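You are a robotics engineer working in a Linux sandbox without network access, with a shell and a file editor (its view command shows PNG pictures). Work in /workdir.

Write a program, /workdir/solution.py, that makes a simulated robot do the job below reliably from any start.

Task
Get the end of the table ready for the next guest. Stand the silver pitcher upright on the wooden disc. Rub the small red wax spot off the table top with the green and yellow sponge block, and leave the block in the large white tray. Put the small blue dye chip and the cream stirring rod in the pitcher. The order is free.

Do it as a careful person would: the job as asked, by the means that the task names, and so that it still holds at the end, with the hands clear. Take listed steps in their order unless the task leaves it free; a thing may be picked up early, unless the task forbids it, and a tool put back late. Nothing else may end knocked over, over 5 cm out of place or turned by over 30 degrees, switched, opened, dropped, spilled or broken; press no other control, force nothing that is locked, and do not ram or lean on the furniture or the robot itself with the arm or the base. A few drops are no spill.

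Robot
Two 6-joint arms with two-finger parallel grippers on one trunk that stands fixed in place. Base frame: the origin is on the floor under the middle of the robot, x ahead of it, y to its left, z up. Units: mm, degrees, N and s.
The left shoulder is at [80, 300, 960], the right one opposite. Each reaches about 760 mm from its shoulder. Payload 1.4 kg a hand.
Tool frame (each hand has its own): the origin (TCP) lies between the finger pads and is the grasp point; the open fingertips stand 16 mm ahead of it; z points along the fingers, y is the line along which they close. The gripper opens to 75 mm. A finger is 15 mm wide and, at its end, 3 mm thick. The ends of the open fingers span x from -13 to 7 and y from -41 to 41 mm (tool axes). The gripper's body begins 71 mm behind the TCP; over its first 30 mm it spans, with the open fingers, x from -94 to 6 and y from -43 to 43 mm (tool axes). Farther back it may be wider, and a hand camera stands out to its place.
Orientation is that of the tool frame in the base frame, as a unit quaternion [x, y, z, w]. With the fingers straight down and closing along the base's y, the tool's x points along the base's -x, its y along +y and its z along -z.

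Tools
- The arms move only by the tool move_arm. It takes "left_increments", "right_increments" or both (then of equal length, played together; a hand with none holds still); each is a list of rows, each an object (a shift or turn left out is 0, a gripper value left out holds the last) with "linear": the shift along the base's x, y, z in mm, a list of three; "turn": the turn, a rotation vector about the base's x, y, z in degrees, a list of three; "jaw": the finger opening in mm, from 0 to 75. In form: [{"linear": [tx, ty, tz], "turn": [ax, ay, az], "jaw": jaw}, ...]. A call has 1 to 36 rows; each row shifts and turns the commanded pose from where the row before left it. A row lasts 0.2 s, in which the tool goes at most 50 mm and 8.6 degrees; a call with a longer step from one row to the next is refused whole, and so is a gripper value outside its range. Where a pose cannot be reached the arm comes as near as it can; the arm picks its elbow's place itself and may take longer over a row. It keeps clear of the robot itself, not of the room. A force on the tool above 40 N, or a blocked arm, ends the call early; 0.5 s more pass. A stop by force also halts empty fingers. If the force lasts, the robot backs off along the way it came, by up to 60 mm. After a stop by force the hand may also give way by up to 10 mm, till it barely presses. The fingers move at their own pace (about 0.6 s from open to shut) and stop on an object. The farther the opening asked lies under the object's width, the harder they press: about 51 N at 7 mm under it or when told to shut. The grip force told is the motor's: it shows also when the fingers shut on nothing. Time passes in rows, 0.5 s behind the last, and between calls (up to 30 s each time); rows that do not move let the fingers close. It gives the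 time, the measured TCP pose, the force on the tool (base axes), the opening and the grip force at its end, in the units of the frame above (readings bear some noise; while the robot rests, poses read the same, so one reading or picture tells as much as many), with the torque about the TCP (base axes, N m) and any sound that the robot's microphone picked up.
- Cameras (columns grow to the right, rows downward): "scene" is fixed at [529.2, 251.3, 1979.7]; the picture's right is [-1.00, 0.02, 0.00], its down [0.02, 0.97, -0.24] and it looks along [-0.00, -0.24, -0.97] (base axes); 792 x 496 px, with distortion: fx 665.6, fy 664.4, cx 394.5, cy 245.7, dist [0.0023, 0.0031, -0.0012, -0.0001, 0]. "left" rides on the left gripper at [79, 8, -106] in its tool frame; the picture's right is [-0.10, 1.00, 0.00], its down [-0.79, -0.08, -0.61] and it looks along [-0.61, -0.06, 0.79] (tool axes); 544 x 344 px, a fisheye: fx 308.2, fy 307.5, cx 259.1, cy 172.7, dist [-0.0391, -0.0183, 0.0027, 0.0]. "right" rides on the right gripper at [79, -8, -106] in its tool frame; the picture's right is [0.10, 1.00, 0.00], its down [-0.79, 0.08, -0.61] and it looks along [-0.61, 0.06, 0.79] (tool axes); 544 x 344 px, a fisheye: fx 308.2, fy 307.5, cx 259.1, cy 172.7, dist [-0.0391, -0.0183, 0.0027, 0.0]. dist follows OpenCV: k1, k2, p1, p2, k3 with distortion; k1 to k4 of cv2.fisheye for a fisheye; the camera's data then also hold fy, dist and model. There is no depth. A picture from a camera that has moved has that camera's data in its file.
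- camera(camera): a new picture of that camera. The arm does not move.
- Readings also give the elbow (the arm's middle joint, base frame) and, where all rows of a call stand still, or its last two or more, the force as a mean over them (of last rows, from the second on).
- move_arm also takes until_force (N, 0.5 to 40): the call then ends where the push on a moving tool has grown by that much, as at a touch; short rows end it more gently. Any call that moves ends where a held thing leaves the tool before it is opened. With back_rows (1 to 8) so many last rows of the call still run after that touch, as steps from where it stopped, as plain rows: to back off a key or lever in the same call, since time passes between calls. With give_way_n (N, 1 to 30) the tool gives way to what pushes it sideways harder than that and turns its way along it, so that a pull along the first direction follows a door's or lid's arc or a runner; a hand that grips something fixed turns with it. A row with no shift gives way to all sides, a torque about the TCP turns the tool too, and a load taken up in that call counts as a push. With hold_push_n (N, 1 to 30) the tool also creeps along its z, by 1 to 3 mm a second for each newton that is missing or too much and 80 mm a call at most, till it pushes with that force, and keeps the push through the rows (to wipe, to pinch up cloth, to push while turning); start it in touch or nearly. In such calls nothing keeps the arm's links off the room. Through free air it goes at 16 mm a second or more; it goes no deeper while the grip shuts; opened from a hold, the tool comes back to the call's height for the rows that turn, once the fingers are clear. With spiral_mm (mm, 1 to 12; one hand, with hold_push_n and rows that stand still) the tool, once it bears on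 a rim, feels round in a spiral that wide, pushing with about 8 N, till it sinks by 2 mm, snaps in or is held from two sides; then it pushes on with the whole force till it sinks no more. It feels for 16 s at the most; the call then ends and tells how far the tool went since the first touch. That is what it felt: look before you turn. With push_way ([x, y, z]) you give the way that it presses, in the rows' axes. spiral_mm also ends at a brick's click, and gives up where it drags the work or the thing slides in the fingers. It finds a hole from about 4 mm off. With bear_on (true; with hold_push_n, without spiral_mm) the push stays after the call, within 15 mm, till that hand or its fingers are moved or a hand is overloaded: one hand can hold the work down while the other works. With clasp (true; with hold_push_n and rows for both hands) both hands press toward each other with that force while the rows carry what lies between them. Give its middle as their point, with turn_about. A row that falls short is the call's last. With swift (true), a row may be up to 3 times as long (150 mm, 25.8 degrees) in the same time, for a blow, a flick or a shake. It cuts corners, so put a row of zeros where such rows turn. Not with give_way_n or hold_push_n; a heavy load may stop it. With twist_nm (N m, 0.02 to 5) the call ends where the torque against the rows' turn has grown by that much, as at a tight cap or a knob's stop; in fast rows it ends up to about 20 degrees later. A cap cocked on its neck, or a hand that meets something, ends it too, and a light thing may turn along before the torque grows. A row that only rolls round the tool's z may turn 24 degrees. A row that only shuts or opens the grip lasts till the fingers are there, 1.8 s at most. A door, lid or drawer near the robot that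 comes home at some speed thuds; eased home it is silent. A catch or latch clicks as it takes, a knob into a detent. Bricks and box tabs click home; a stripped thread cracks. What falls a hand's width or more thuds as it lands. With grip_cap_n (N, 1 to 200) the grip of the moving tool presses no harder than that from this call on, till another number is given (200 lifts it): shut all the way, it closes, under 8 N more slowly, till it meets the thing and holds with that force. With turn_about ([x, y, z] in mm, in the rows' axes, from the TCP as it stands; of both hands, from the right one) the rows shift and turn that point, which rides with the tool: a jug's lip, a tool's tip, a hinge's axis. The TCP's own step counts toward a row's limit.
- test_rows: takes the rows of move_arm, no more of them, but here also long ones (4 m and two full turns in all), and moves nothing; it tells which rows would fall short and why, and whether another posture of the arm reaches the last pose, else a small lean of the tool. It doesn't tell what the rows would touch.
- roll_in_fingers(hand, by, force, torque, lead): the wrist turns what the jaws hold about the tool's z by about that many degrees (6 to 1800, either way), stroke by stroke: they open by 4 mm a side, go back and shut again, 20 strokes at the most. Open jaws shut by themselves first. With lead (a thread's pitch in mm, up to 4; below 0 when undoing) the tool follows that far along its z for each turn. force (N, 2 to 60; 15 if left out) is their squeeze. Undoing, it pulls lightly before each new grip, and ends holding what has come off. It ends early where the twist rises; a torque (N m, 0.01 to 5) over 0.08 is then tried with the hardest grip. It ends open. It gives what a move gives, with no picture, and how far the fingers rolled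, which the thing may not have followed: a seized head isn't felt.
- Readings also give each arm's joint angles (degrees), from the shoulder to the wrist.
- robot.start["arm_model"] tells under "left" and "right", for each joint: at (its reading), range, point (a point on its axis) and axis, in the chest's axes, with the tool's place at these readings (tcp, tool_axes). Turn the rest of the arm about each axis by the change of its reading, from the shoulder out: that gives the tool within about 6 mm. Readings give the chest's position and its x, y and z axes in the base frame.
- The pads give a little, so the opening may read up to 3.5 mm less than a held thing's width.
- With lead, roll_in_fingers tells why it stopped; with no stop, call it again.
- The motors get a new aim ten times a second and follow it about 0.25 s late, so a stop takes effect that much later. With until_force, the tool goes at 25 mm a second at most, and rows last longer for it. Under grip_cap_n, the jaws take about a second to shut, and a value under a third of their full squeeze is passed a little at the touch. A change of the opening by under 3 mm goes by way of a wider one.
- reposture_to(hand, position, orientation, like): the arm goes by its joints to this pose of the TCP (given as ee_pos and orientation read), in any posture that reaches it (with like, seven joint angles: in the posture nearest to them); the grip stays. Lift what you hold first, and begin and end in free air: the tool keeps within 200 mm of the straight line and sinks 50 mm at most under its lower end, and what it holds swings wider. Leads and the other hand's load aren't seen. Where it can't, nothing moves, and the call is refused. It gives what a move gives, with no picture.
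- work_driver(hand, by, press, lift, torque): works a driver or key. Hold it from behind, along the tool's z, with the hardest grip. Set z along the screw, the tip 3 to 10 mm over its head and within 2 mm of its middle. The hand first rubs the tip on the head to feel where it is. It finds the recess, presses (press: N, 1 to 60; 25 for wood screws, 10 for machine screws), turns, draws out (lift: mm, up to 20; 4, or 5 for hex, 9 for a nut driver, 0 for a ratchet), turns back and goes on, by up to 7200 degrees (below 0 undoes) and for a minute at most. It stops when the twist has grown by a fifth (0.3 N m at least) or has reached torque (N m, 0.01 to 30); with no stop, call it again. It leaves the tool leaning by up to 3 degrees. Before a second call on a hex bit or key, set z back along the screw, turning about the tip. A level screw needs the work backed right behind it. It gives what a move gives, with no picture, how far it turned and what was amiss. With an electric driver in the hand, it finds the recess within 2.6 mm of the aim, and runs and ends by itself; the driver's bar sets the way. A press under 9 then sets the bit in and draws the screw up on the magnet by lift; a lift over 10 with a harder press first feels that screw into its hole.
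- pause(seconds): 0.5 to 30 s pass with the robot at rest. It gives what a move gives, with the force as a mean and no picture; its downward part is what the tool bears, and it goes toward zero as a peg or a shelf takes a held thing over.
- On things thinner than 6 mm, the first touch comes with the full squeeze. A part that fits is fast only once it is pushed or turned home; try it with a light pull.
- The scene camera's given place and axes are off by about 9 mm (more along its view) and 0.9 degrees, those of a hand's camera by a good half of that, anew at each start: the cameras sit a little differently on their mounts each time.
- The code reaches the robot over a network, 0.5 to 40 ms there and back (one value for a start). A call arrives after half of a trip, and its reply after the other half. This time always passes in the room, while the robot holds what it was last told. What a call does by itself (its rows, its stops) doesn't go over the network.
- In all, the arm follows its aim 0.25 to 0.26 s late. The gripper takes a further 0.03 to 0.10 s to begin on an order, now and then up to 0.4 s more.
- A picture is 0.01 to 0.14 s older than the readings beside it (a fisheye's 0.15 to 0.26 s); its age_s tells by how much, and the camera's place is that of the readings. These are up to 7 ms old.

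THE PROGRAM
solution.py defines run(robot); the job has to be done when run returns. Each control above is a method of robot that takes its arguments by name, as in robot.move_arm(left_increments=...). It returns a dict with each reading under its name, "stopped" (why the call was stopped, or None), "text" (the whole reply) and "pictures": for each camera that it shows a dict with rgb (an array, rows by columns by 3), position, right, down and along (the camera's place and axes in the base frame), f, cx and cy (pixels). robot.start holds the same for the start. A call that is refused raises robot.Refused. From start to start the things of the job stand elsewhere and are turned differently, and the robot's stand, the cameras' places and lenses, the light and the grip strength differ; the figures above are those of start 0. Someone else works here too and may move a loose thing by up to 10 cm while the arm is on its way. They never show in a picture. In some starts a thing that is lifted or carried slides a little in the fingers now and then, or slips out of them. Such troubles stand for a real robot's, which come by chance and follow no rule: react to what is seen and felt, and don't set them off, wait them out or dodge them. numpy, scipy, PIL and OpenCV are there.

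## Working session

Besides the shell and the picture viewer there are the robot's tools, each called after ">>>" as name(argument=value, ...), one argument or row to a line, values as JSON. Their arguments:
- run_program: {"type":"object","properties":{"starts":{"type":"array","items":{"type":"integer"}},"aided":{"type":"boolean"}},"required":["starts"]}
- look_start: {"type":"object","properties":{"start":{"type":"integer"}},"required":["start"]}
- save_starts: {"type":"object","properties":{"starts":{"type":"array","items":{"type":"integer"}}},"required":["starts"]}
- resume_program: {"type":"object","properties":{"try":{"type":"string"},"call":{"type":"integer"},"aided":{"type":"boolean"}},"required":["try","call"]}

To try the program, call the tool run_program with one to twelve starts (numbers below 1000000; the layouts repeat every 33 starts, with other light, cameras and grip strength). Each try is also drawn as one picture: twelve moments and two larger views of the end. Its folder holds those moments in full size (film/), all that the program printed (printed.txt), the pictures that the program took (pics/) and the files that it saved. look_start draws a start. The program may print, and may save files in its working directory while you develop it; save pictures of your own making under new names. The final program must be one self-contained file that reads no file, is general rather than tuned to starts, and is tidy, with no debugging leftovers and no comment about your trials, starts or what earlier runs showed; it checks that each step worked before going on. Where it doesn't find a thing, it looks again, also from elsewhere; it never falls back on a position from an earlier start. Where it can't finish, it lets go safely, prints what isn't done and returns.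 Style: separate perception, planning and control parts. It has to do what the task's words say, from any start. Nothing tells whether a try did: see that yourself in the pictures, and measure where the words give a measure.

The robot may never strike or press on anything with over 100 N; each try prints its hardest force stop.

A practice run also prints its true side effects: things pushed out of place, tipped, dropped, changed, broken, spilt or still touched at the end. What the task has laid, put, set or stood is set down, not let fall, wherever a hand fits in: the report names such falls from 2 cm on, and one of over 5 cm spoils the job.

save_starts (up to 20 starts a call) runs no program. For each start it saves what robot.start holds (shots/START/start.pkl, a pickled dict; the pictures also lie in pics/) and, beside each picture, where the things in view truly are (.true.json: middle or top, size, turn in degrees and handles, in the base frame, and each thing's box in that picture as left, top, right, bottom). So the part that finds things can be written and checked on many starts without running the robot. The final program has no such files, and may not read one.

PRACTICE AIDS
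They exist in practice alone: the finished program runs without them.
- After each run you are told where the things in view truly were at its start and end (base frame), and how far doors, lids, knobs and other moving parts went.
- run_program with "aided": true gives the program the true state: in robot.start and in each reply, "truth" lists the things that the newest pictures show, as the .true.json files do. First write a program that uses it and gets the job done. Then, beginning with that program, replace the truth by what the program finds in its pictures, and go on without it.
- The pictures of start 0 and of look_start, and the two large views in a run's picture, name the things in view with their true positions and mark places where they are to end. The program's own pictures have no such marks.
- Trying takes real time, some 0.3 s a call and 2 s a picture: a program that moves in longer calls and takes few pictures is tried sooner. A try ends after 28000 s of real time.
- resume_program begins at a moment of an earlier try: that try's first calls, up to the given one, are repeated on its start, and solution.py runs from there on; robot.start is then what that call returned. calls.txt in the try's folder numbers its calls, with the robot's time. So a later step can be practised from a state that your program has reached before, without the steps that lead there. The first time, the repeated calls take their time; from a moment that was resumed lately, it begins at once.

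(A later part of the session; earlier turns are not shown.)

```bash
cd /workdir; cat parts/p1_see.py
```

```text
# ======================================================================================
# Perception: pictures, and searching them for things
# ======================================================================================

def colour_cues(rgb):
    """Per-pixel measures, each of which is higher on some thing than around it."""
    r, g, b = (rgb[..., i].astype(np.float32) for i in range(3))
    total = r + g + b + 60
    warm, red, light = (r - b) / total, (r - g) / total, np.log(r + g + 80)
    return {"wood": warm, "red": red, "light": light, "dark": -0.3 * light,
            "pale": 0.15 * np.log(b + 40) - 0.7 * warm,
            "green": (g - np.maximum(r, b)) / total,
            "blue": (b - np.maximum(r, g)) / total,
            "cream": 0.06 * light - red}


class View:
    """A picture with its lens and the best estimate of where it was taken from."""

    def __init__(self, picture):
        self.rgb = np.ascontiguousarray(picture["rgb"])
        self.cues = colour_cues(cv2.GaussianBlur(self.rgb.astype(np.float32), (0, 0), 0.6))
        self.focal = np.array([picture["f"], picture.get("fy", picture["f"])], float)
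        self.centre = np.array([picture["cx"], picture["cy"]], float)
        self.fisheye = picture.get("model") == "fisheye"
        self.dist = np.append(picture.get("dist", []), np.zeros(5))
        u, _, vt = np.linalg.svd(np.stack([picture["right"], picture["down"], picture["along"]], 1))
        self.given = frame(picture["position"], u @ vt)
        self.pose = self.given
        self.hidden = np.zeros(self.rgb.shape[:2], np.uint8)

    @property
    def position(self):
        return self.pose[:3, 3]

    def pixels(self, points):
        """Where points of the base frame show in the picture."""
        return self.lens((points - self.position) @ self.pose[:3, :3])

    def lens(self, local):
        x, y, z, k = local[..., 0], local[..., 1], local[..., 2], self.dist
        if self.fisheye:
            radius = np.hypot(x, y) + 1e-9
            t = np.minimum(np.arctan2(radius, z), 1.5)
            scale = t * (1 + k[0] * t ** 2 + k[1] * t ** 4 + k[2] * t ** 6 + k[3] * t ** 8) / radius
            a, b = x * scale, y * scale
        else:
            a, b = x / np.maximum(z, 1), y / np.maximum(z, 1)
            r2 = a * a + b * b
            scale = 1 + k[0] * r2 + k[1] * r2 ** 2 + k[4] * r2 ** 3
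            a, b = (a * scale + 2 * k[2] * a * b + k[3] * (r2 + 2 * a * a),
                    b * scale + k[2] * (r2 + 2 * b * b) + 2 * k[3] * a * b)
        return np.stack([a, b], -1) * self.focal + self.centre

    @staticmethod
    def sample(image, pixels, outside=None):
        """An image's values at pixel positions."""
        pixels = np.asarray(pixels, np.float32)
        grid = pixels.reshape(-1, pixels.shape[-2], 2)
        border = cv2.BORDER_REPLICATE if outside is None else cv2.BORDER_CONSTANT
        values = cv2.remap(image, grid, None, cv2.INTER_LINEAR, borderMode=border, borderValue=outside or 0)
        return values.reshape(pixels.shape[:-1] + image.shape[2:])

    def shows(self, points):
        """Which points lie in the picture and not behind the robot."""
        return self.sample(self.hidden, self.pixels(points), outside=1) == 0

    def hide(self, points, margin=0):
        """Marks what lies behind the convex hull of some points as hidden."""
        hull = cv2.convexHull(np.clip(self.pixels(points), -4000, 4000).astype(np.int32))
        cv2.fillConvexPoly(self.hidden, hull, 1)
        if margin:
            cv2.polylines(self.hidden, [hull], True, 1, 2 * margin)


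class TopView:
    """A picture redrawn on a level plane: rows run along x, columns along y."""

    DIRECTIONS = 24

    def __init__(self, view, z, step, xs=(150, 1150), ys=(-800, 500)):
        self.view, self.step = view, step
        x, y = np.meshgrid(np.arange(*xs, step), np.arange(*ys, step), indexing="ij")
        self.points = np.stack([x, y, np.full(x.shape, z)], -1).astype(float)
        self.pixels = view.pixels(self.points).astype(np.float32)
        self.seen = view.sample(view.hidden, self.pixels, outside=1) == 0

    def cue(self, name):
        return self.view.sample(self.view.cues[name], self.pixels)

    def edges(self, name, contrast, either_way=False):
        """For each outward direction, how surely a cue falls off that way (0 to 1)."""
        image = cv2.GaussianBlur(self.cue(name), (0, 0), max(0.6, 2.0 / self.step))
        gx, gy = np.gradient(image * (8.0 / self.step))
        size = np.hypot(gx, gy) + 1e-9
        strength = np.minimum(size / contrast, 1) * self.seen
        maps = []
        for angle in np.arange(self.DIRECTIONS) * 2 * np.pi / self.DIRECTIONS:
            cosine = -(gx * np.float32(np.cos(angle)) + gy * np.float32(np.sin(angle))) / size
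            cosine = np.square(np.square(cosine if either_way else np.maximum(cosine, 0)))
            maps.append(cv2.dilate(strength * np.square(cosine), np.ones((2, 2), np.uint8)))
        return maps

    def outline_score(self, edges, outline, normals, yaw):
        """For each position, the mean edge response along an outline laid there."""
        axes = turn(2, yaw)[:2, :2]
        offsets = np.rint(outline @ axes.T / self.step).astype(int)
        bins = np.rint(heading(normals @ axes.T) * self.DIRECTIONS / 360).astype(int) % self.DIRECTIONS
        rows, columns = self.seen.shape
        total = np.zeros((rows, columns), np.float32)
        for (i, j), k in zip(offsets, bins):
            if abs(i) < rows and abs(j) < columns:
                total[max(0, -i):rows - max(0, i), max(0, -j):columns - max(0, j)] += \
                    edges[k][max(0, i):rows + min(0, i), max(0, j):columns + min(0, j)]
        return total / len(outline)

    def best(self, score_at, yaws):
        """The highest of the score maps for some yaws: (score, x, y, yaw)."""
        found = []
        for yaw in yaws:
            score = score_at(yaw)
            index = np.unravel_index(np.argmax(score), score.shape)
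            found.append((float(score[index]), *self.points[index][:2], yaw))
        return max(found)

    def blobs(self, mask):
        """The points of each connected patch of a mask."""
        count, labels = cv2.connectedComponents((mask & self.seen).astype(np.uint8))
        return [self.points[labels == i] for i in range(1, count)]


def along_polygon(corners, spacing, closed=True):
    """Evenly spaced points on an anticlockwise polygon, with their outward normals."""
    corners = np.asarray(corners, float)[:, :2]
    corners = np.vstack([corners, corners[:1]]) if closed else corners
    sides = np.diff(corners, axis=0)
    ends = np.cumsum(np.linalg.norm(sides, axis=1))
    distance = np.arange(spacing / 2, ends[-1], spacing)
    index = np.searchsorted(ends, distance)
    tangent = unit(sides[index])
    return corners[index + 1] - tangent * (ends[index] - distance)[:, None], tangent[:, ::-1] * [1, -1]


def over_table(table, points, margin=0.0):
    local = (points - table[:3, 3]) @ table[:3, :3]
    return (local[..., 0] > margin) & (np.abs(local[..., 1]) < TABLE_WIDTH / 2 - margin)


def in_tray(tray, points, margin=0.0):
    local = np.abs((points - tray[:3, 3]) @ tray[:3, :3])
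    return (local[..., 0] < TRAY_LENGTH / 2 - margin) & (local[..., 1] < TRAY_WIDTH / 2 - margin)


def window(table):
    """The x and y ranges that cover the robot's end of the table."""
    corners = place(table, box((-60, 850), (-TABLE_WIDTH / 2 - 100, TABLE_WIDTH / 2 + 100), (0,)))
    low, high = corners.min(0), corners.max(0)
    return (low[0], min(high[0], 1100)), (max(low[1], -850), min(high[1], 850))


def find_table(view):
    top = TopView(view, TABLE_Z, 6, (100, 1250), (-900, 700))
    edges, half = top.edges("wood", 0.06), TABLE_WIDTH / 2
    outline = along_polygon([[600, half], [0, half], [0, -half], [600, -half]], 25, closed=False)
    score, x, y, yaw = top.best(lambda yaw: top.outline_score(edges, *outline, yaw), np.arange(-75, 75, 1.5))
    return standing(x, y, TABLE_Z, yaw) if score > 0.3 else None


def find_tray(view, table):
    top = TopView(view, TABLE_Z + TRAY_HEIGHT, 5, *window(table))
    edges = top.edges("pale", 0.05)
    outline = along_polygon(ring(TRAY_LENGTH, TRAY_WIDTH, 30, 0), 20)
    score, x, y, yaw = top.best(lambda yaw: top.outline_score(edges, *outline, yaw), np.arange(0, 180, 2))
    return standing(x, y, TABLE_Z, yaw) if score > 0.4 else None


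def find_disc(view, table):
    top = TopView(view, TABLE_Z + DISC_HEIGHT, 3, *window(table))
    outline = along_polygon(circle(DISC_RADIUS, 0), 8)
    wooden = cv2.blur((top.cue("wood") > 0.05).astype(np.float32), (27, 27)) > 0.9
    edges = top.edges("light", 0.06)
    allowed = wooden & over_table(table, top.points)
    score, x, y, _ = top.best(lambda yaw: top.outline_score(edges, *outline, yaw) * allowed, [0])
    return standing(x, y, TABLE_Z) if score > 0.45 else None


def handle_yaw(view, x, y, z):
    """Which way the dark handle points from a pitcher's axis: (contrast, yaw)."""
    yaws = np.arange(0, 360, 2.0)
    line = [[r, 0, HANDLE_Z[1] - 2] for r in np.linspace(PITCHER_LIP + 8, HANDLE_X[1] - 5, 8)]
    poses = standing(x, y, z, yaws)
    middle, left, right = (view.sample(view.cues["light"], view.pixels(place(poses, np.add(line, [0, dy, 0]))))
                           for dy in (0, 22, -22))
    score = (np.maximum(left, right) * 0.3 + np.minimum(left, right) * 0.7 - middle).mean(1)
    score = np.convolve(np.tile(score, 3), np.ones(3) / 3, "same")[len(yaws):2 * len(yaws)]
    return score.max(), yaws[np.argmax(score)]


def find_pitcher(view, table, support_z):
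    top = TopView(view, TABLE_Z + TRAY_FLOOR + PITCHER_HEIGHT, 3, *window(table))
    edges = top.edges("light", 0.25, either_way=True)
    score = top.outline_score(edges, *along_polygon(circle(PITCHER_LIP - 2, 0), 7), 0)
    grey = (np.abs(top.cue("wood")) < 0.07) & top.seen
    score *= (cv2.blur(grey.astype(np.float32), (27, 27)) > 0.6) & over_table(table, top.points, -40)
    found = []
    for _ in range(4):
        index = np.unravel_index(np.argmax(score), score.shape)
        point = top.points[index]
        z = support_z(point)
        point = point + (point - view.position) * (z + PITCHER_HEIGHT - point[2]) / (point[2] - view.position[2])
        contrast, yaw = handle_yaw(view, point[0], point[1], z)
        found.append((score[index] + 0.5 * min(contrast, 0.6), score[index], contrast, point[0], point[1], z, yaw))
        cv2.circle(score, (int(index[1]), int(index[0])), 5, 0, -1)
    _, rim, contrast, x, y, z, yaw = max(found)
    return standing(x, y, z, yaw) if rim > 0.4 and contrast > 0.12 else None


def find_jar(view, tray):
    x, y = tray[:2, 3]
    top = TopView(view, TABLE_Z + TRAY_FLOOR + JAR_HEIGHT, 2, (x - 260, x + 260), (y - 260, y + 260))
    edges = top.edges("light", 0.12)
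    outer, normals = along_polygon(circle(JAR_RADIUS + 2.5, 0), 5)
    score = np.minimum(top.outline_score(edges, outer, -normals, 0),
                       top.outline_score(edges, outer - 6.5 * normals, normals, 0))
    score, x, y, _ = top.best(lambda yaw: score * in_tray(tray, top.points, 35), [0])
    return standing(x, y, TABLE_Z + TRAY_FLOOR) if score > 0.4 else None


def long_axis(points):
    offsets = points[:, :2] - points[:, :2].mean(0)
    return heading(np.linalg.eigh(offsets.T @ offsets)[1][:, 1])


def coloured_patch(view, table, z, cue, level, areas, step=2.0):
    """The patch over the table that best shows a colour and has a fitting area."""
    top = TopView(view, z, step, *window(table))
    patches = [p for p in top.blobs((top.cue(cue) > level) & over_table(table, top.points, -35))
               if areas[0] < len(p) * step ** 2 < areas[1]]
    return max(patches, key=lambda p: view.sample(view.cues[cue], view.pixels(p)).mean() * len(p) ** 0.25,
               default=None)


def find_sponge(view, table, support_z):
    patch = coloured_patch(view, table, TABLE_Z + SPONGE_HEIGHT - 2, "green", 0.07, (3500, 8000))
    if patch is None:
        return None
    (x, y), (a, b), yaw = cv2.minAreaRect(patch[:, :2].astype(np.float32))
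    return standing(x, y, support_z(patch.mean(0)), yaw if a > b else yaw + 90)


def find_chip(view, table, support_z):
    patch = coloured_patch(view, table, TABLE_Z + CHIP_HEIGHT - 4, "blue", 0.1, (120, 900), 1.5)
    if patch is None:
        return None
    middle = patch.mean(0)
    return standing(middle[0], middle[1], support_z(middle), long_axis(patch))


def find_rod(view, table):
    top = TopView(view, TABLE_Z + ROD_AXIS_Z, 2.5, *window(table))
    edges = top.edges("cream", 0.03)
    x = np.linspace(-ROD_HALF + 5, ROD_HALF - 5, 16)
    radius = np.where(x > ROD_NECK, ROD_THICK, ROD_THIN)
    light = top.cue("light")
    allowed = (light > np.median(light) - 0.15) & (top.cue("wood") > 0.03) & over_table(table, top.points, -10)

    def sides(yaw):
        return allowed * np.minimum(*(top.outline_score(edges, np.stack([x, s * radius], 1),
                                                        np.tile([0.0, s], (len(x), 1)), yaw) for s in (1, -1)))

    score, x0, y0, yaw = top.best(sides, np.arange(0, 360, 4))
    return slide_rod(view, standing(x0, y0, TABLE_Z, yaw)) if score > 0.4 else None


def slide_rod(view, pose):
    """Settles where along its line the rod lies, and which end is the thick one."""
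    slides = np.arange(-70, 71, 2.0)
    x, y = np.meshgrid(np.arange(-110, 111, 2.0), np.arange(-14, 14.1, 1.0), indexing="ij")
    inside = (np.abs(x) < ROD_HALF) & (np.abs(y) < np.where(x > ROD_NECK, ROD_THICK, ROD_THIN))
    shaft = place(pose, np.array([[v, 0, ROD_AXIS_Z] for v in range(-40, 41, 5)], float))
    colour = np.median(view.sample(view.rgb, view.pixels(shaft)), 0).astype(np.float32)
    tint = colour_cues(colour)
    candidates = [pose @ standing(s, 0, 0, flip) for flip in (0, 180) for s in slides]
    points = np.stack([x.ravel(), y.ravel(), np.full(x.size, ROD_AXIS_Z)], 1)
    pixels = view.pixels(place(np.array(candidates), points))
    unlike = sum(((view.sample(view.cues[name], pixels) - tint[name]) / spread) ** 2
                 for name, spread in (("red", 0.02), ("wood", 0.05), ("light", 0.25)))
    score = np.exp(-unlike / 2) @ (inside.ravel() - 0.35)
    return candidates[int(np.argmax(score))]


def find_wax(view, table, near=None):
    """The points of the table top that show red wax: all near a place, or else the largest spot."""
    top = TopView(view, TABLE_Z, 1.5, *window(table))
    red, wood = top.cue("red"), top.cue("wood")
    on_table = over_table(table, top.points, 4)
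    redness = red - 0.4 * wood
    plain = np.median(redness[on_table & top.seen & (wood > 0.1)])
    if near is not None:
        on_table &= np.linalg.norm(top.points[..., :2] - near[:2], axis=-1) < 60
        return top.points[(redness > plain + 0.03) & on_table & top.seen]
    patches = [p for p in top.blobs((redness > plain + 0.05) & on_table) if 60 < len(p) * top.step ** 2 < 5000]
    return max(patches, key=len, default=None)
```

```bash
cd /workdir; cat parts/p2_fit.py; cat parts/p3_world.py
```

```text
# ======================================================================================
# Perception: outlines, and the joint estimate of cameras, arms and things
# ======================================================================================

# The cue that is higher on each piece than beside it, and the least step that counts as its edge.
EDGE_CUES = {"table": ("wood", 0.035), "tray": ("pale", 0.035), "body": (None, 0.12), "grip": ("dark", 0.06),
             "bar": ("dark", 0.06), "disc": ("light", 0.04), "scourer": ("green", 0.05), "chip": ("blue", 0.08),
             "shaft": ("cream", 0.02), "knob": ("cream", 0.02), "fingers": ("dark", 0.08)}
SHAPE_DOUBT = {"table": 2.5, "tray": 1.5, "pitcher": 1.0, "sponge": 1.2}

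# The open right gripper's outline as its own camera sees it, in the tool's frame; the left is its mirror.
FINGER_OUTLINE = [
    [[6, -61.7, -66.5], [6, -61.9, -53.8], [6, -53.3, -30.5], [6, -45.3, -10.6], [6, -41.8, 9.6]],
    [[-8.1, -37.8, 13.2], [-17.3, -38.3, 6.3], [-45.8, -40.5, -22.0]],
    [[4.7, -23.9, -62.0], [3.6, -6.0, -62.0]],
    [[-16.7, 4.0, -62.0], [-16.4, 22.0, -62.0]],
    [[-56.7, 42.0, -35.6], [-34.8, 40.0, -10.7], [-7.2, 37.8, 13.6]],
    [[6, 40.5, 12.1], [6, 45.0, -9.3], [6, 53.6, -29.9], [6, 62.9, -53.0]],
    [[6, 62.0, -59.8], [6, 40.0, -74.6]],
]


def subdivide(view, pose, chain, spacing=7.0):
    """Points along a chain of corners, some pixels apart in the picture, and the chain's direction there."""
    chain = np.asarray(chain, float)
    chain = chain[np.append(True, np.abs(np.diff(chain, axis=0)).sum(1) > 0)]
    share = np.linspace(0, 1, 200 if len(chain) < 8 else 24, endpoint=False)[None, :, None]
    sides = np.diff(chain, axis=0)[:, None]
    dense = (chain[:-1, None] + share * sides).reshape(-1, 3)
    direction = unit(sides + 0 * share).reshape(-1, 3)
    steps = np.linalg.norm(np.diff(view.pixels(place(pose, dense)), axis=0), axis=1)
    run = np.cumsum(np.minimum(steps, 3 * spacing))
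    index = np.searchsorted(run, np.arange(spacing / 2, run[-1], spacing))
    return dense[index], direction[index]


def silhouette(view, pose, corners):
    """The corners of a convex piece that form its outline in a picture, in order and closed."""
    rays = place(pose, corners) - view.position
    ahead = unit(unit(rays).mean(0))
    depth = rays @ ahead
    if depth.min() < 10 or ahead @ view.pose[:3, 2] < 0.2:
        return None
    right = unit(np.cross(ahead, [0.1, 0.9, 0.3]))
    flat = np.stack([rays @ right, rays @ np.cross(ahead, right)], 1) / depth[:, None]
    order = cv2.convexHull((flat * 1000).astype(np.float32), clockwise=False, returnPoints=False)[:, 0]
    return corners[np.append(order, order[0])]


def outline_points(view, pose, thing, piece):
    """Points on a piece's outline, in the thing's frame, with their outward normals in the picture."""
    if piece == "table":
        half, (x, y, _) = TABLE_WIDTH / 2, place(inverse(pose), view.position[None])[0]
        right, near, left = -TABLE_THICKNESS * np.array([y < -half, x < 0, y > half])
        chain = [[800, -half, right], [0, -half, right], [0, -half, near], [0, half, near], [0, half, left],
                 [800, half, left]]
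    elif piece == "disc":
        chain = circle(DISC_RADIUS, DISC_HEIGHT)[-np.arange(49) % 48]
    else:
        chain = silhouette(view, pose, PIECES[thing][piece])
        if chain is None:
            return np.zeros((0, 3)), np.zeros((0, 2))
    size = np.ptp(view.pixels(place(pose, np.array(chain, float))), axis=0).max()
    points, direction = subdivide(view, pose, chain, np.clip(size / 12, 2.0, 8.0))
    return points, picture_normals(view, pose, points, direction)


def picture_normals(view, pose, points, direction):
    tangent = unit(view.pixels(place(pose, points + 0.1 * direction)) - view.pixels(place(pose, points)))
    return tangent[:, ::-1] * [1, -1]


FACES = {(thing, piece): np.unique(ConvexHull(corners, qhull_options="QJ").equations.round(2), axis=0)
         for thing, pieces in PIECES.items() if thing != "table" for piece, corners in pieces.items()}


def behind(view, points, pose, faces, margin=3.0):
    """Which points a convex piece hides from the camera, or nearly so."""
    start = place(inverse(pose), points) @ faces[:, :3].T + faces[:, 3] - margin
    end = place(inverse(pose), view.position[None]) @ faces[:, :3].T + faces[:, 3] - margin
    crossing = start / (start - end + 1e-9)
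    enter = np.where(start > 0, np.where(end > 0, np.inf, crossing), 0).max(1)
    leave = np.where((start <= 0) & (end > 0), crossing, 1).min(1)
    return enter < leave


def unobstructed(view, points, owner, poses):
    """Which points of a piece are in the picture, and hidden neither by the robot nor by other pieces."""
    clear = view.shows(points) & (unit(points - view.position) @ view.pose[:3, 2] > 0.5)
    for (thing, piece), faces in FACES.items():
        if thing not in poses or (thing, piece) == owner or (piece, owner[1]) == ("foam", "scourer"):
            continue
        hidden = behind(view, points, poses[thing], faces)
        if thing == "tray" and owner[0] != "table":
            rays = view.position - points
            at_rim = points + rays * np.maximum((TABLE_Z + TRAY_HEIGHT + 3 - points[:, 2:]) / rays[:, 2:], 0)
            hidden &= ~(in_tray(poses[thing], points, 5) & in_tray(poses[thing], at_rim, 8))
        clear &= ~hidden
    return clear


def find_edges(view, pixels, normals, piece, reach):
    """How far along each normal the piece's edge lies, in pixels; NaN where none shows."""
    cue, least = EDGE_CUES[piece]
    steps = np.arange(-reach - 2, reach + 2.1, 0.5)
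    line = pixels[:, None] + steps[:, None] * normals[:, None]
    along = normals[:, None, ::-1] * [1.5, -1.5]

    def drop(name):
        profile = sum(view.sample(view.cues[name], line + k * along) for k in (-1, 0, 1)) / 3
        return (profile[:, :-8] + 2 * profile[:, 2:-6] - 2 * profile[:, 6:-2] - profile[:, 8:]) / 3

    response = drop(cue) if cue else np.hypot(drop("light"), 4 * drop("wood"))
    if piece != "fingers":
        covered = view.sample(view.hidden, line, outside=1)
        response *= cv2.dilate(covered, np.ones((1, 9), np.uint8))[:, 4:-4] == 0
    steps = steps[4:-4]
    best = np.argmax(response * np.exp(-0.5 * (steps / (0.8 * reach)) ** 2), axis=1).clip(2, len(steps) - 3)
    rows = np.arange(len(best))
    best = (best - 1 + np.argmax([response[rows, best + k] for k in (-1, 0, 1)], axis=0))
    before, peak, after = (response[rows, best + k] for k in (-1, 0, 1))
    fine = np.clip(0.25 * (before - after) / np.minimum(before - 2 * peak + after, -1e-9), -0.5, 0.5)
    return np.where((peak > least) & (peak >= before) & (peak >= after), steps[best] + fine, np.nan)


class Outline:
    """Points on the part of a piece's outline that should show in a picture, and the edges found near them."""

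    def __init__(self, view, pose, thing, piece, points, normals):
        self.view, self.thing, self.piece, self.points, self.normals = view, thing, piece, points, normals
        self.expected = len(points)
        self.pixels = view.pixels(place(pose, points))
        pixels_per_mm = view.focal[0] / np.linalg.norm(place(pose, points) - view.position, axis=1)
        self.noise = np.hypot(0.6, SHAPE_DOUBT.get(thing, 0.8) * pixels_per_mm)

    def likeness(self, relative):
        """How well the outline lies on edges, for poses of the thing in the camera's frame."""
        pixels = self.view.lens(place(relative, self.points))
        cue, least = EDGE_CUES[self.piece]
        image = cv2.GaussianBlur(self.view.cues[cue or "light"], (0, 0), 2.0)
        drop = self.view.sample(image, pixels - 4 * self.normals) - self.view.sample(image, pixels + 4 * self.normals)
        return np.clip((drop if cue else np.abs(drop)) / (2 * least), 0, 1).mean(-1) * np.sqrt(self.expected)

    def seek(self, reach):
        """Keeps the points that have an edge within reach, in pixels."""
        offsets = find_edges(self.view, self.pixels, self.normals, self.piece, reach)
        found = np.isfinite(offsets)
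        self.points, self.normals, self.noise = self.points[found], self.normals[found], self.noise[found]
        self.targets = self.pixels[found] + offsets[found, None] * self.normals
        self.width = np.hypot(self.noise, (reach - 3) / 3)
        self.weight = np.full(found.sum(), min(0.5, 8 / max(1, found.sum())))
        return self

    def misfit(self, relative):
        """Distances from the edges in pixels, for poses of the thing in the camera's frame."""
        return ((self.view.lens(place(relative, self.points)) - self.targets) * self.normals).sum(-1)


def outlines(view, poses, things):
    """The outlines that the pieces of some things should have in a picture."""
    found = []
    for thing, piece in ((thing, piece) for thing in things for piece in PIECES[thing] if piece in EDGE_CUES):
        points, normals = outline_points(view, poses[thing], thing, piece)
        clear = unobstructed(view, place(poses[thing], points), (thing, piece), poses) if len(points) else []
        if np.sum(clear) >= 3:
            found.append(Outline(view, poses[thing], thing, piece, points[clear], normals[clear]))
    return found


def finger_outline(view, hand, tool):
    """The outline of a hand's open fingers in the picture of its own camera."""
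    chains = [np.array(c, float) if hand == "right" else np.multiply(c, [1, -1, 1])[::-1] for c in FINGER_OUTLINE]
    points, direction = (np.vstack(part) for part in zip(*(subdivide(view, tool, chain, 8) for chain in chains)))
    return Outline(view, tool, hand, "fingers", points, picture_normals(view, tool, points, direction))


class Belief:
    """A Gaussian estimate of named groups of numbers."""

    def __init__(self):
        self.slots, self.mean, self.covariance = {}, np.zeros(0), np.zeros((0, 0))

    def reset(self, name, sigma):
        """Starts a group anew at zero, unrelated to the others."""
        if name not in self.slots:
            self.slots[name] = slice(len(self.mean), len(self.mean) + len(sigma))
            self.mean = np.pad(self.mean, (0, len(sigma)))
            self.covariance = np.pad(self.covariance, (0, len(sigma)))
        slot = self.slots[name]
        self.mean[slot] = self.covariance[slot] = self.covariance[:, slot] = 0
        self.covariance[slot, slot] = np.diag(np.square(sigma))

    def loosen(self, name, sigma):
        self.covariance[self.slots[name], self.slots[name]] += np.diag(np.square(sigma))

    def fade(self, name, kept, sigma):
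        """Lets a group drift toward zero with the given spread, keeping a share of what was known."""
        slot = self.slots[name]
        self.mean[slot] *= kept
        self.covariance[slot] *= kept
        self.covariance[:, slot] *= kept
        self.loosen(name, np.multiply(sigma, np.sqrt(1 - kept ** 2)))

    def get(self, name, state=None):
        return (self.mean if state is None else state)[..., self.slots[name]]

    @staticmethod
    def linearise(function, state):
        """A function's values at a state, and their slopes along each of the state's numbers."""
        values = function(state + 1e-3 * np.vstack([np.zeros(len(state)), np.eye(len(state))]))
        return values[0], (values[1:] - values[0]) / 1e-3

    def spread(self, function):
        """The standard deviations of a function's values."""
        slopes = self.linearise(function, self.mean)[1]
        return np.sqrt(np.einsum("i...,ij,j...->...", slopes, self.covariance, slopes, optimize=True))

    def most_likely(self, score, random):
        """A state that scores well, found by drawing from the belief and then ever closer to the best draw."""
        best, root = self.mean, np.linalg.cholesky(self.covariance)
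        whitened = np.zeros(len(best))
        for scale, count in ((1.3, 1200), (0.5, 400), (0.25, 300)):
            draws = whitened + scale * random.standard_normal((count, len(best))) * (np.arange(count) > 0)[:, None]
            states = self.mean + draws @ root.T
            index = np.argmax(score(states))
            best, whitened = states[index], draws[index]
        return best

    def solve(self, misfits, start, width, weights):
        """The robust fit of this belief and some measurements: (mean, covariance)."""
        state, prior = start.copy(), np.linalg.inv(self.covariance)
        for _ in range(4):
            error, slopes = self.linearise(misfits, state)
            weight = weights / width ** 2 / (1 + (error / (1.5 * width)) ** 2) ** 2
            information = prior + (slopes * weight) @ slopes.T
            state += np.linalg.solve(information, prior @ (self.mean - state) - slopes @ (weight * error))
        return state, np.linalg.inv(information)


def nudge(values):
    """The small change of frame that six numbers stand for: a shift and a rotation vector."""
    return frame(values[..., :3], from_rotvec(values[..., 3:]))


# What a picture is worth: how far off each group of numbers may be at first (shifts in mm, turns in degrees).
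SCENE_SIGMA = (14, 14, 14, 0.7, 0.7, 0.8)
JOINT_SIGMA = (0.6, 2.0, 2.5, 2.5, 1.6, 3.0)
BASE_SIGMA = (4, 4, 2, 0.3, 0.3, 0.3)
MOUNT_SIGMA = (4, 4, 4, 0.4, 0.4, 0.4)
WOBBLE_SIGMA = (1.6, 1.6, 1.6, 0.4, 0.4, 0.4)

# The joints' play in degrees, and how far they bend per N m; the links' masses in kg.
JOINT_PLAY = np.array([0.2, 0.1, 0.1, 0.2, 0.2, 0.44])
JOINT_GIVE = np.array([0.0, 0.07, 0.05, 0.9, 1.1, 2.0])
LINK_MASSES = (1.3, 0.9, 0.45, 0.35, 0.6)
PITCHER_MASS = 0.3


def resting(shift, yaw):
    """The uncertainty of a thing that stands on a known level."""
    return shift, shift, 0.3, 0.05, 0.05, yaw


def arm_spheres(hand, joints):
    """Centres and radii of spheres that cover an arm from its shoulder to its wrist."""
    points = arm_chain(hand, joints)[1]
    shares = np.linspace(0, 1, 7)[:, None]
    links = [points[..., None, i, :] * (1 - shares) + points[..., None, i + 1, :] * shares for i in (1, 2)]
    return (np.concatenate(links + [points[..., 3:5, :]], -2),
            np.concatenate([np.full(7, 48.0), np.linspace(60, 40, 7), [42.0, 42.0]]))


class World:
    """What is known of the cameras, the arms and the things; every picture refines all of it."""

    def __init__(self, readings):
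        self.belief = Belief()
        self.belief.reset("scene", SCENE_SIGMA)
        for hand in SIDE:
            for group, sigma in (("joints", JOINT_SIGMA), ("base", BASE_SIGMA), ("mount", MOUNT_SIGMA),
                                 ("wobble", WOBBLE_SIGMA)):
                self.belief.reset((hand, group), sigma)
        self.anchors, self.holders, self.joints = {}, {}, {}
        self.random = np.random.default_rng(0)
        self.play = {hand: np.zeros(6) for hand in SIDE}
        self.read(readings)
        self.mounts = {hand: inverse(self.told[hand]) @ View(readings["pictures"][hand]).given for hand in SIDE}

    # ---- the arms

    def read(self, readings):
        """Takes in a reply of the robot."""
        self.readings = readings
        self.told = {hand: frame(readings[hand + "_ee_pos"],
                                 Rotation.from_quat(readings[hand + "_orientation"]).as_matrix()) for hand in SIDE}
        for hand in SIDE:
            joints = np.delete(readings[hand + "_joint angles"], 2)
            step = joints - self.joints.get(hand, joints)
            self.joints[hand] = joints
            self.play[hand] = np.clip(self.play[hand] + step, -JOINT_PLAY, JOINT_PLAY)
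            kept = np.exp(-np.abs(step).max() / 25)
            self.belief.fade((hand, "wobble"), kept, WOBBLE_SIGMA)

    def opening(self, hand):
        return self.readings[hand + "_opening"]

    def force(self, hand):
        return np.array(self.readings[hand + "_force"])

    def bending(self, hand, joints):
        """How far the arm's weight and its load bend the joints beyond their readings."""
        tool, points, axes = arm_chain(hand, joints)
        middles = [(points[..., i, :] + points[..., i + 1, :]) / 2 for i in (1, 2, 3, 4)]
        loads = list(zip(LINK_MASSES, middles + [place(tool, np.array([[-40.0, 0, -90]]))[..., 0, :]], range(1, 6)))
        if self.holders.get("pitcher") == hand:
            loads.append((PITCHER_MASS, (tool @ self.anchors["pitcher"])[..., :3, :] @ [0, 0, 50, 1], 5))
        torque = 0
        for mass, middle, last in loads:
            moment = (np.cross(middle[..., None, :] - points, -9.81e-3 * mass * UP) * axes).sum(-1)
            torque = torque + moment * (np.arange(6) <= last)
        return JOINT_GIVE * torque

    def arm_frame(self, hand, state=None):
        base = frame(arm_base(hand))
        return base @ nudge(self.belief.get((hand, "base"), state)) @ inverse(base)

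    def tool_at(self, hand, joints, state=None):
        """The tool's true pose at some joint readings."""
        true = joints + self.bending(hand, joints) + self.belief.get((hand, "joints"), state)
        return self.arm_frame(hand, state) @ tool_pose(hand, true)

    def joints_to(self, hand, pose):
        """The joint readings at which the tool truly has a pose; NaN where it is out of reach."""
        true = joints_for(hand, inverse(self.arm_frame(hand)) @ pose)
        joints = true - self.belief.get((hand, "joints"))
        return joints - self.bending(hand, joints)

    def tool(self, hand, state=None):
        """The tool's true pose now."""
        return self.tool_at(hand, self.joints[hand] - self.play[hand], state) @ \
            nudge(self.belief.get((hand, "wobble"), state))

    # ---- the things

    def pose(self, thing, state=None):
        pose = self.anchors[thing] @ nudge(self.belief.get(thing, state))
        return self.tool(self.holders[thing], state) @ pose if thing in self.holders else pose

    def poses(self):
        return {thing: self.pose(thing) for thing in self.anchors}

    def put(self, thing, pose, sigma, holder=None):
        """Starts a thing's estimate anew, standing somewhere or riding in a hand."""
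        self.forget(thing)
        self.anchors[thing] = inverse(self.tool(holder)) @ pose if holder else pose
        self.belief.reset(thing, sigma)
        if holder:
            self.holders[thing] = holder

    def forget(self, thing):
        self.anchors.pop(thing, None)
        self.holders.pop(thing, None)

    def held(self, hand):
        return next((thing for thing, holder in self.holders.items() if holder == hand), None)

    def support_z(self, point):
        """The height of what a thing would stand on at a place."""
        if "tray" in self.anchors and in_tray(self.pose("tray"), point):
            return TABLE_Z + TRAY_FLOOR
        if "disc" in self.anchors and np.linalg.norm(point[:2] - self.pose("disc")[:2, 3]) < DISC_RADIUS:
            return TABLE_Z + DISC_HEIGHT
        return TABLE_Z

    # ---- the pictures

    def camera_pose(self, camera, view, state=None):
        if camera == "scene":
            return view.given @ nudge(self.belief.get("scene", state))
        return self.tool(camera, state) @ self.mounts[camera] @ nudge(self.belief.get((camera, "mount"), state))

    def view(self, camera, picture):
        """A picture placed by the present estimate, with the robot marked in it."""
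        view = View(picture)
        view.camera, view.support = camera, {}
        view.pose = self.camera_pose(camera, view)
        for hand in SIDE if camera == "scene" else [camera]:
            tool, margin = self.tool(hand), 4
            for side in (1, -1):
                points = finger_points(self.opening(hand), side)
                view.hide(place(tool, points[points[:, 2] >= -10]), margin - 1)
                view.hide(place(tool, points[points[:, 2] <= -10]), margin)
            view.hide(place(tool, box((-94, 6), (-62, 62), (-62, -70))), margin)
            if camera == "scene":
                view.hide(place(tool, np.vstack([PALM, MOTORS])), margin)
                view.hide(place(tool, CAMERA_ARM), margin)
                centres, radii = arm_spheres(hand, self.joints[hand])
                discs = centres[:, None] + radii[:, None, None] * circle(1.0, 0, 12)
                for pair in zip(discs, discs[1:]):
                    view.hide(np.vstack(pair), margin)
        if camera != "scene":
            view.hidden[int(0.885 * len(view.hidden)):] = 1
            view.hidden[view.rgb.max(2) < 4] = 1
        return view

    def relative_poses(self, view, names, state=None):
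        """Where some things or hands are in a camera's frame."""
        to_camera = inverse(self.camera_pose(view.camera, view, state))
        return {name: to_camera @ (self.tool if name in SIDE else self.pose)(name, state) for name in set(names)}

    def fit(self, view, expected, state, reach):
        """Fits the belief to edges that are sought ever closer to the outlines expected of a state."""
        def misfits(states):
            relative = self.relative_poses(view, [e.thing for e in edges], states)
            return np.concatenate([e.misfit(relative[e.thing]) for e in edges], -1)

        for share in (1, 0.6, 0.35, 0.2, 0):
            view.pose = self.camera_pose(view.camera, view, state)
            edges = [outline.seek(int(max(3, share * reach[outline.thing]))) for outline in expected(state)]
            if not sum(len(e.points) for e in edges):
                break
            state, covariance = self.belief.solve(misfits, state, np.concatenate([e.width for e in edges]),
                                                  np.concatenate([e.weight for e in edges]))
        else:
            self.belief.mean, self.belief.covariance = state, covariance
        view.pose = self.camera_pose(view.camera, view)

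    def fit_mount(self, hand, picture):
        """Finds how a hand's camera sits on its mount, from the open fingers in its picture."""
        view = self.view(hand, picture)
        for reach in (28, 10):
            self.fit(view, lambda state: [finger_outline(view, hand, self.tool(hand, state))], self.belief.mean,
                     {hand: reach})

    def fit_things(self, view, things):
        """Fits the belief to the outlines of some things."""
        def expected(state):
            return outlines(view, {thing: self.pose(thing, state) for thing in self.anchors}, things)

        def score(states):
            relative = self.relative_poses(view, [o.thing for o in first], states)
            return sum(o.likeness(relative[o.thing]) for o in first)

        view.pose = self.camera_pose(view.camera, view)
        first, state = expected(self.belief.mean), self.belief.mean
        doubt = {thing: self.doubt_in_pixels(view, thing) for thing in things}
        if first and max(doubt[o.thing] for o in first) > 12:
            state = self.belief.most_likely(score, self.random)
        self.fit(view, expected, state, {thing: min(doubt[thing], 16) for thing in things})
        view.support = self.support(view)

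    def track(self, view):
        """Refines the belief by a picture; view.support tells how much of each outline was found."""
        things = [thing for thing in self.anchors if thing != "jar"]
        for thing in things:
            self.belief.loosen(thing, (0.5, 0.5, 0, 0, 0, 0.1 if thing in ("table", "tray") else 0.5))
        before = self.belief.mean, self.belief.covariance
        self.fit_things(view, things)
        if view.camera in SIDE and self.agreement(view) < 0.5:
            self.belief.mean, self.belief.covariance = before[0], before[1].copy()
            self.belief.loosen((view.camera, "wobble"), np.multiply(WOBBLE_SIGMA, 4))
            self.fit_things(view, things)
        present = [thing for thing in things if not self.is_absent(view, thing)]
        if present != things:
            self.belief.mean, self.belief.covariance = before
            self.fit_things(view, present)
        return view

    def doubt_in_pixels(self, view, thing):
        """How far from its expected place in a picture a thing's outline may show."""
        corners = np.vstack(list(PIECES[thing].values())) if thing != "table" else box((0, 300), (-200, 200), (0,))
        corners = corners[np.linspace(0, len(corners) - 1, 8).astype(int)]
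        ahead = unit(place(self.pose(thing), corners) - view.position) @ view.pose[:3, 2] > 0.5
        spread = self.belief.spread(lambda state: view.lens(place(self.relative_poses(view, [thing], state)[thing],
                                                                  corners)))
        return max(6, 3 * np.median(spread.max(1)[ahead])) if ahead.any() else 6

    def support(self, view):
        """For each thing: how many points of its outline fit the picture, and how many should show."""
        counts, relative = {}, self.relative_poses(view, self.anchors)
        for outline in outlines(view, self.poses(), self.anchors):
            fitting = np.abs(outline.seek(4).misfit(relative[outline.thing])) < 1 + 1.5 * outline.noise
            counts[outline.thing] = counts.get(outline.thing, 0) + np.array([fitting.sum(), outline.expected])
        return counts

    @staticmethod
    def agreement(view):
        fitting, expected = sum(view.support.values(), np.array([1, 1]))
        return fitting / expected

    @staticmethod
    def is_absent(view, thing):
        fitting, expected = view.support.get(thing, (0, 0))
        return expected >= 8 and fitting < 0.35 * expected

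    @staticmethod
    def is_present(view, thing):
        fitting, expected = view.support.get(thing, (0, 0))
        return fitting >= 8 and fitting >= 0.5 * expected

    def search(self, view, thing):
        """Searches a whole picture for a thing, and starts its estimate anew if it lies elsewhere."""
        if thing == "table":
            found = find_table(view)
        elif thing == "jar":
            found = find_jar(view, self.pose("tray")) if "tray" in self.anchors else None
        elif thing in ("pitcher", "sponge", "chip"):
            found = FINDERS[thing](view, self.pose("table"), self.support_z)
        else:
            found = FINDERS[thing](view, self.pose("table"))
        if found is None:
            return False
        self.put(thing, found, resting(200, 60))
        ends = np.array([[-1, 0, 0], [1, 0, 0]]) * {"table": 250, "tray": 180, "chip": 20}.get(thing, 80)
        pixels = view.pixels(place(found, ends))
        width = np.full(4, 6 * view.focal[0] / np.linalg.norm(found[:3, 3] - view.position))

        def misfits(states):
            return (view.lens(place(self.relative_poses(view, [thing], states)[thing], ends)) - pixels).reshape(-1, 4)

        self.belief.mean, self.belief.covariance = self.belief.solve(misfits, self.belief.mean, width, 1.0)
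        return True


FINDERS = {"tray": find_tray, "disc": find_disc, "pitcher": find_pitcher, "sponge": find_sponge,
           "chip": find_chip, "rod": find_rod}
```

```bash
cd /workdir; cat parts/p4_space.py; cat parts/p6_arms.py
```

```text
# ======================================================================================
# Planning: free space, and ways through it
# ======================================================================================

FAR = 45.0


def box_distance(points, middle, half, corner=0.0):
    """The signed distance from a box with rounded corners, in two or three dimensions."""
    beyond = np.abs(points - middle) - (np.asarray(half) - corner)
    return np.linalg.norm(np.maximum(beyond, 0), axis=-1) + np.minimum(beyond.max(-1), 0) - corner


def segment_distance(points, start, end):
    along, offset = np.subtract(end, start), points - start
    return np.linalg.norm(offset - np.clip(offset @ along / (along @ along), 0, 1)[..., None] * along, axis=-1)


def distance_to(thing, points):
    """The signed distance of points, given in a thing's frame, from its surface."""
    if thing == "table":
        return box_distance(points, (TABLE_LENGTH / 2, 0, -200), (TABLE_LENGTH / 2, TABLE_WIDTH / 2, 200))
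    if thing == "stand":
        return box_distance(points, (0, 0, 450), (135, 480, 450))
    if thing == "sponge":
        return box_distance(points, (0, 0, SPONGE_HEIGHT / 2), np.array([SPONGE_LENGTH, SPONGE_WIDTH, SPONGE_HEIGHT]) / 2)
    if thing == "chip":
        return box_distance(points, (0, 0, 0), (CHIP_LENGTH / 2, CHIP_WIDTH / 2, CHIP_HEIGHT), 6)
    if thing == "rod":
        tip, neck, end = rod_axis([-ROD_HALF + ROD_THIN, ROD_NECK + ROD_THICK, ROD_HALF - ROD_THICK])
        return np.minimum(segment_distance(points, tip, neck) - ROD_THIN, segment_distance(points, neck, end) - ROD_THICK)
    if thing == "tray":
        section = np.stack([box_distance(points[..., :2], 0, (TRAY_LENGTH / 2, TRAY_WIDTH / 2), 30), points[..., 2]], -1)
        foot = (-TRAY_SLOPE - 2, 0)
        return np.minimum(segment_distance(section, (-4, TRAY_HEIGHT - 4), foot),
                          segment_distance(section, foot, (-TRAY_WIDTH, 0))) - TRAY_FLOOR
    section = np.stack([np.hypot(points[..., 0], points[..., 1]), points[..., 2]], -1)
    if thing == "disc":
        return box_distance(section, 0, (DISC_RADIUS, DISC_HEIGHT))
    if thing == "jar":
        return np.minimum(box_distance(section, 0, (JAR_RADIUS + 5, JAR_HEIGHT)),
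                          box_distance(section, 0, (WICK_RADIUS + 8, WICK_HEIGHT)))
    foot, (inner, outer), (low, high) = (PITCHER_RADIUS - 1.5, 1.5), HANDLE_X, HANDLE_Z
    return np.minimum.reduce([
        segment_distance(section, foot, (PITCHER_LIP - 1.5, PITCHER_HEIGHT - 1.5)) - 1.5,
        segment_distance(section, foot, (0, 1.5)) - 1.5,
        segment_distance(points, (-PITCHER_LIP, 0, PITCHER_HEIGHT - 12), (-PITCHER_LIP - 5, 0, PITCHER_HEIGHT - 4)) - 4,
        box_distance(points, ((inner + outer) / 2, 0, (low + high) / 2),
                     ((outer - inner) / 2, HANDLE_HALF_WIDTH, (high - low) / 2)),
        box_distance(points, ((PITCHER_LIP + outer) / 2, 0, high - 6), ((outer - PITCHER_LIP) / 2, HANDLE_HALF_WIDTH, 6)),
        box_distance(points, (PITCHER_LIP + 5, 0, high - 16), (6, HANDLE_HALF_WIDTH + 2, 17))])


def rod_axis(xs):
    return np.array([[x, 0, ROD_AXIS_Z + ROD_SLOPE * x] for x in xs])


def padded(points, radius):
    """Spheres as rows of x, y, z and radius."""
    return np.column_stack([points, np.broadcast_to(radius, len(points))])


ROD_STATIONS = np.linspace(-ROD_HALF + ROD_THIN, ROD_HALF - ROD_THICK, 36)

# Spheres that stand for each thing while it is carried, and how far each thing extends from its origin.
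BODIES = {
    "sponge": padded(box(np.linspace(-1, 1, 9), np.linspace(-1, 1, 7), (0, 1, 2))
                     * [SPONGE_LENGTH / 2, SPONGE_WIDTH / 2, SPONGE_HEIGHT / 2], 0),
    "chip": padded(PIECES["chip"]["chip"], 0),
    "rod": padded(rod_axis(ROD_STATIONS), np.where(ROD_STATIONS > ROD_NECK, ROD_THICK, ROD_THIN)),
    "pitcher": padded(np.vstack([circle(r, z, 32) for r, z in ((20, 0), (40, 0), (PITCHER_RADIUS, 0), (60, 18),
                                                               (60.5, 36), (61, 70), (PITCHER_LIP, PITCHER_HEIGHT))]
                                + [box(HANDLE_X, (-HANDLE_HALF_WIDTH, HANDLE_HALF_WIDTH), np.linspace(*HANDLE_Z, 7))]), 0),
    "tray": padded(np.vstack([padded(along_polygon(ring(TRAY_LENGTH - inset, TRAY_WIDTH - inset, 30, 0), 10)[0], z)
                              for inset, z in ((2 * TRAY_SLOPE, 2), (TRAY_SLOPE, 20), (0, TRAY_HEIGHT - 4))]), 0),
}
EXTENT = {"table": np.inf, "stand": np.inf, "tray": 245, "pitcher": 160, "disc": 62, "jar": 130, "sponge": 64,
          "chip": 20, "rod": 92}


def hand_spheres(opening):
    """The hand as spheres in the tool's frame, padded more where its shape and place are less sure."""
    fingers = np.vstack([finger_points(opening, side) for side in (1, -1)])
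    return np.vstack([padded(fingers, np.interp(fingers[:, 2], (-60, 6), (3, 0))), padded(PALM, 5),
                      padded(MOTORS, 7), padded(CAMERA_ARM, 6)])


class Space:
    """The room for one arm among some things, with the other arm standing still."""

    def __init__(self, world, hand, poses=None, without=()):
        self.world, self.hand = world, hand
        poses = world.poses() if poses is None else poses
        self.poses = {thing: pose for thing, pose in poses.items() if thing not in without}
        self.poses["stand"] = np.eye(4)

    def gaps(self, points, radii):
        """For each set of spheres, its least distance from the things."""
        gaps = np.full(points.shape[:-1], FAR)
        radii = np.broadcast_to(radii, gaps.shape)
        for thing, pose in self.poses.items():
            if np.isfinite(EXTENT[thing]):
                near = np.square(points - pose[:3, 3]).sum(-1) < np.square(EXTENT[thing] + FAR + radii)
            else:
                near = points[..., 2] < TABLE_Z + FAR + radii
            distance = distance_to(thing, (points[near] - pose[:3, 3]) @ pose[:3, :3]) - radii[near]
            gaps[near] = np.minimum(gaps[near], distance)
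        return gaps.min(-1)

    def body_gaps(self, poses, spheres):
        """The clearance of some spheres that ride in each of some frames."""
        flat = poses.reshape(-1, 4, 4)
        gaps = [self.gaps(place(flat[i:i + 400], spheres[:, :3]), spheres[:, 3]) for i in range(0, len(flat), 400)]
        return np.concatenate(gaps + [[]]).reshape(poses.shape[:-2])

    def arm_gaps(self, joints, spheres):
        """The clearance of the arm, and of spheres that ride with its tool, at some joint readings."""
        joints = np.nan_to_num(joints)
        centres, radii = arm_spheres(self.hand, joints)
        return np.minimum(self.body_gaps(self.world.tool_at(self.hand, joints), spheres),
                          self.gaps(centres[..., 3:, :], radii[3:] + 5))

    def solve(self, tools):
        """Joint readings for tool poses, and their leeway to the arm's limits (below 0: out of reach)."""
        joints = self.world.joints_to(self.hand, tools)
        return joints, leeway(joints)

    def line(self, start, end, spacing=10.0):
        """Joint readings along a straight move of the tool."""
        shift, angle = gap_between(start, end)
        return self.solve(between(start, end, np.linspace(0, 1, int(max(shift, 4 * angle) / spacing) + 2)))[0]

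    def route(self, start, goal, spheres, upright=None):
        """Joint readings to pass on a free way between two postures, or None.

        upright is the frame, in the tool's, of a load that has to stay nearly upright."""
        nodes = np.vstack([start, goal, self.detours(start, goal, upright is None)])
        gaps = self.arm_gaps(nodes, spheres)
        for margin in (35, 20, 10):
            kept = nodes[(gaps >= margin) | (np.arange(len(nodes)) < 2)]
            lengths = self.travel(kept[:, None], kept[None]) + 20
            free = set()
            for _ in range(60):
                before, path = dijkstra(lengths, indices=1, return_predecessors=True)[1], [0]
                if before[0] < 0:
                    break
                while path[-1] != 1:
                    path.append(before[path[-1]])
                for leg in (leg for leg in zip(path, path[1:]) if leg not in free):
                    if not self.is_free(kept[list(leg)], spheres, upright, margin, nodes[:2], gaps[:2]):
                        lengths[leg] = lengths[leg[::-1]] = np.inf
                        break
                    free.add(leg)
                else:
                    return kept[path]
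        return None

    def travel(self, a, b):
        """A measure of the way between two postures, in mm."""
        return gap_between(tool_pose(self.hand, a), tool_pose(self.hand, b))[0] + 1.5 * np.abs(a - b).max(-1)

    def detours(self, start, goal, may_lean, count=260):
        """Postures above, and nearer than, those between two postures."""
        random = self.world.random
        shares = np.clip(random.uniform(-0.4, 1.4, (count, 1)), 0, 1)
        tools = tool_pose(self.hand, start + shares * (goal - start))
        outward = unit((tools[:, :3, 3] - arm_base(self.hand)) * [1, 1, 0])
        tools[:, :3, 3] += random.uniform(10, 210, (count, 1)) * UP - random.exponential(45, (count, 1)) * outward
        lean = random.uniform(0, 35 if may_lean else 6, (count, 1))
        tools[:, :3, :3] = from_rotvec(np.cross(outward, UP) * lean) @ tools[:, :3, :3]
        joints = joints_for(self.hand, tools)
        return joints[leeway(joints) > 2][:70]

    def is_free(self, leg, spheres, upright, margin, ends, end_gaps):
        """Whether a straight move of the joints keeps a margin, which may narrow toward the route's ends."""
        joints = np.linspace(*leg, int(self.travel(*leg) / 14) + 3)
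        tools = tool_pose(self.hand, joints)
        if upright is not None and tilt_of(tools @ upright).max() > 8 + tilt_of(tool_pose(self.hand, ends) @ upright).max():
            return False
        apart = gap_between(tools[:, None], tool_pose(self.hand, ends))[0]
        needed = np.minimum(margin, (np.minimum(end_gaps, margin) - 2 + 0.25 * apart).min(1))
        return bool((self.arm_gaps(joints, spheres) >= needed).all())


def leeway(joints):
    """How far joint readings are from the arm's limits, in degrees or in steps of 2 mm of reach."""
    bend = np.radians(np.maximum(joints[..., 2] - STRAIGHT_ELBOW, 0))
    reach = (np.linalg.norm(UPPER_ARM) + np.linalg.norm(FOREARM)) * (1 - np.cos(bend / 2))
    limits = np.minimum(joints - JOINT_LOW, JOINT_HIGH - joints).min(-1)
    return np.nan_to_num(np.minimum(limits, reach / 2), nan=-99)


# ======================================================================================
# Control: moving the arms and taking pictures
# ======================================================================================

class Trouble(Exception):
    """A step did not go as planned."""


# The longest row, in mm and degrees, at each pace.
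QUICK, STEADY, GENTLE = (32.0, 7.0), (16.0, 4.0), (6.0, 2.0)
MOST_ROWS = 36


class Arms:
    """Sends the robot's commands and keeps the world's estimate up to date with the replies."""

    def __init__(self, robot, world):
        self.robot, self.world = robot, world

    def send(self, hand, rows, **options):
        """Plays rows; tells why they were stopped, if they were."""
        for first in range(0, len(rows), MOST_ROWS):
            try:
                reply = self.robot.move_arm(**{hand + "_increments": rows[first:first + MOST_ROWS]}, **options)
            except self.robot.Refused as refusal:
                raise Trouble(f"a move was refused: {refusal}")
            self.world.read(reply)
            if reply["stopped"]:
                return reply["stopped"]
        return None

    def rows_through(self, hand, joints, pace, jaw=None):
        """Rows that lead from the arm's posture through some others, easing in and out."""
        joints = np.vstack([self.world.joints[hand], joints])
        if np.isnan(joints).any():
            raise Trouble("a pose is out of the arm's reach")
        dense = np.vstack([np.linspace(a, b, int(np.abs(b - a).max() * 3) + 2)[1:] for a, b in zip(joints, joints[1:])])
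        poses = tool_pose(hand, np.vstack([joints[:1], dense]))
        shift, angle = gap_between(poses[:-1], poses[1:])
        spent = np.append(0, np.cumsum(np.maximum(shift / pace[0], angle / pace[1]) + 1e-9))
        count = int(spent[-1] + 2.0)
        steps = np.minimum(np.minimum(np.arange(1, count + 1), np.arange(count, 0, -1)) / 2, 1)
        marks = np.append(0, np.cumsum(steps)) * spent[-1] / steps.sum()
        postures = np.stack([np.interp(marks, spent, column) for column in np.vstack([joints[:1], dense]).T], 1)
        return self.rows_between(tool_pose(hand, postures), jaw)

    @staticmethod
    def rows_between(poses, jaw=None):
        grip = {} if jaw is None else {"jaw": float(jaw)}
        return [{"linear": (b - a)[:3, 3].tolist(), "turn": to_rotvec(b[:3, :3] @ a[:3, :3].T).tolist(), **grip}
                for a, b in zip(poses, poses[1:])]

    def follow(self, hand, joints, pace, jaw=None):
        """Moves through postures and comes to rest."""
        stopped = self.send(hand, self.rows_through(hand, joints, pace, jaw) + [{}, {}])
        if stopped:
            raise Trouble(f"the {hand} arm was stopped: {stopped}")

    def line_to(self, hand, target):
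        """The postures on a straight move of the tool."""
        return Space(self.world, hand).line(self.world.tool(hand), target)[1:] + self.offset(hand)

    def offset(self, hand):
        """What the present readings hold beyond the arm's lasting errors: its play and its wobble."""
        return np.nan_to_num(self.world.joints[hand] - self.world.joints_to(hand, self.world.tool(hand)))

    def move(self, hand, target, pace=STEADY, within=None, jaw=None):
        """Moves the tool in a straight line, and then corrects its place till it is within so many mm."""
        self.follow(hand, self.line_to(hand, target), pace, jaw)
        for _ in range(3 if within else 0):
            shift, angle = gap_between(self.world.tool(hand), target)
            if shift < within and angle < 1.5:
                break
            self.follow(hand, self.line_to(hand, target), GENTLE)

    def set_jaws(self, hand, opening, force=200):
        """Opens or shuts the fingers, and tells the opening that they came to."""
        self.send(hand, [{"jaw": float(opening)}] + [{}] * 4, grip_cap_n=force)
        return self.world.opening(hand)

    def view(self, camera):
        """A new picture, placed by the present estimate."""
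        return self.world.view(camera, self.robot.camera(camera=camera)["pictures"][camera])

    def look(self, camera):
        """A new picture that has refined the estimate."""
        return self.world.track(self.view(camera))
```

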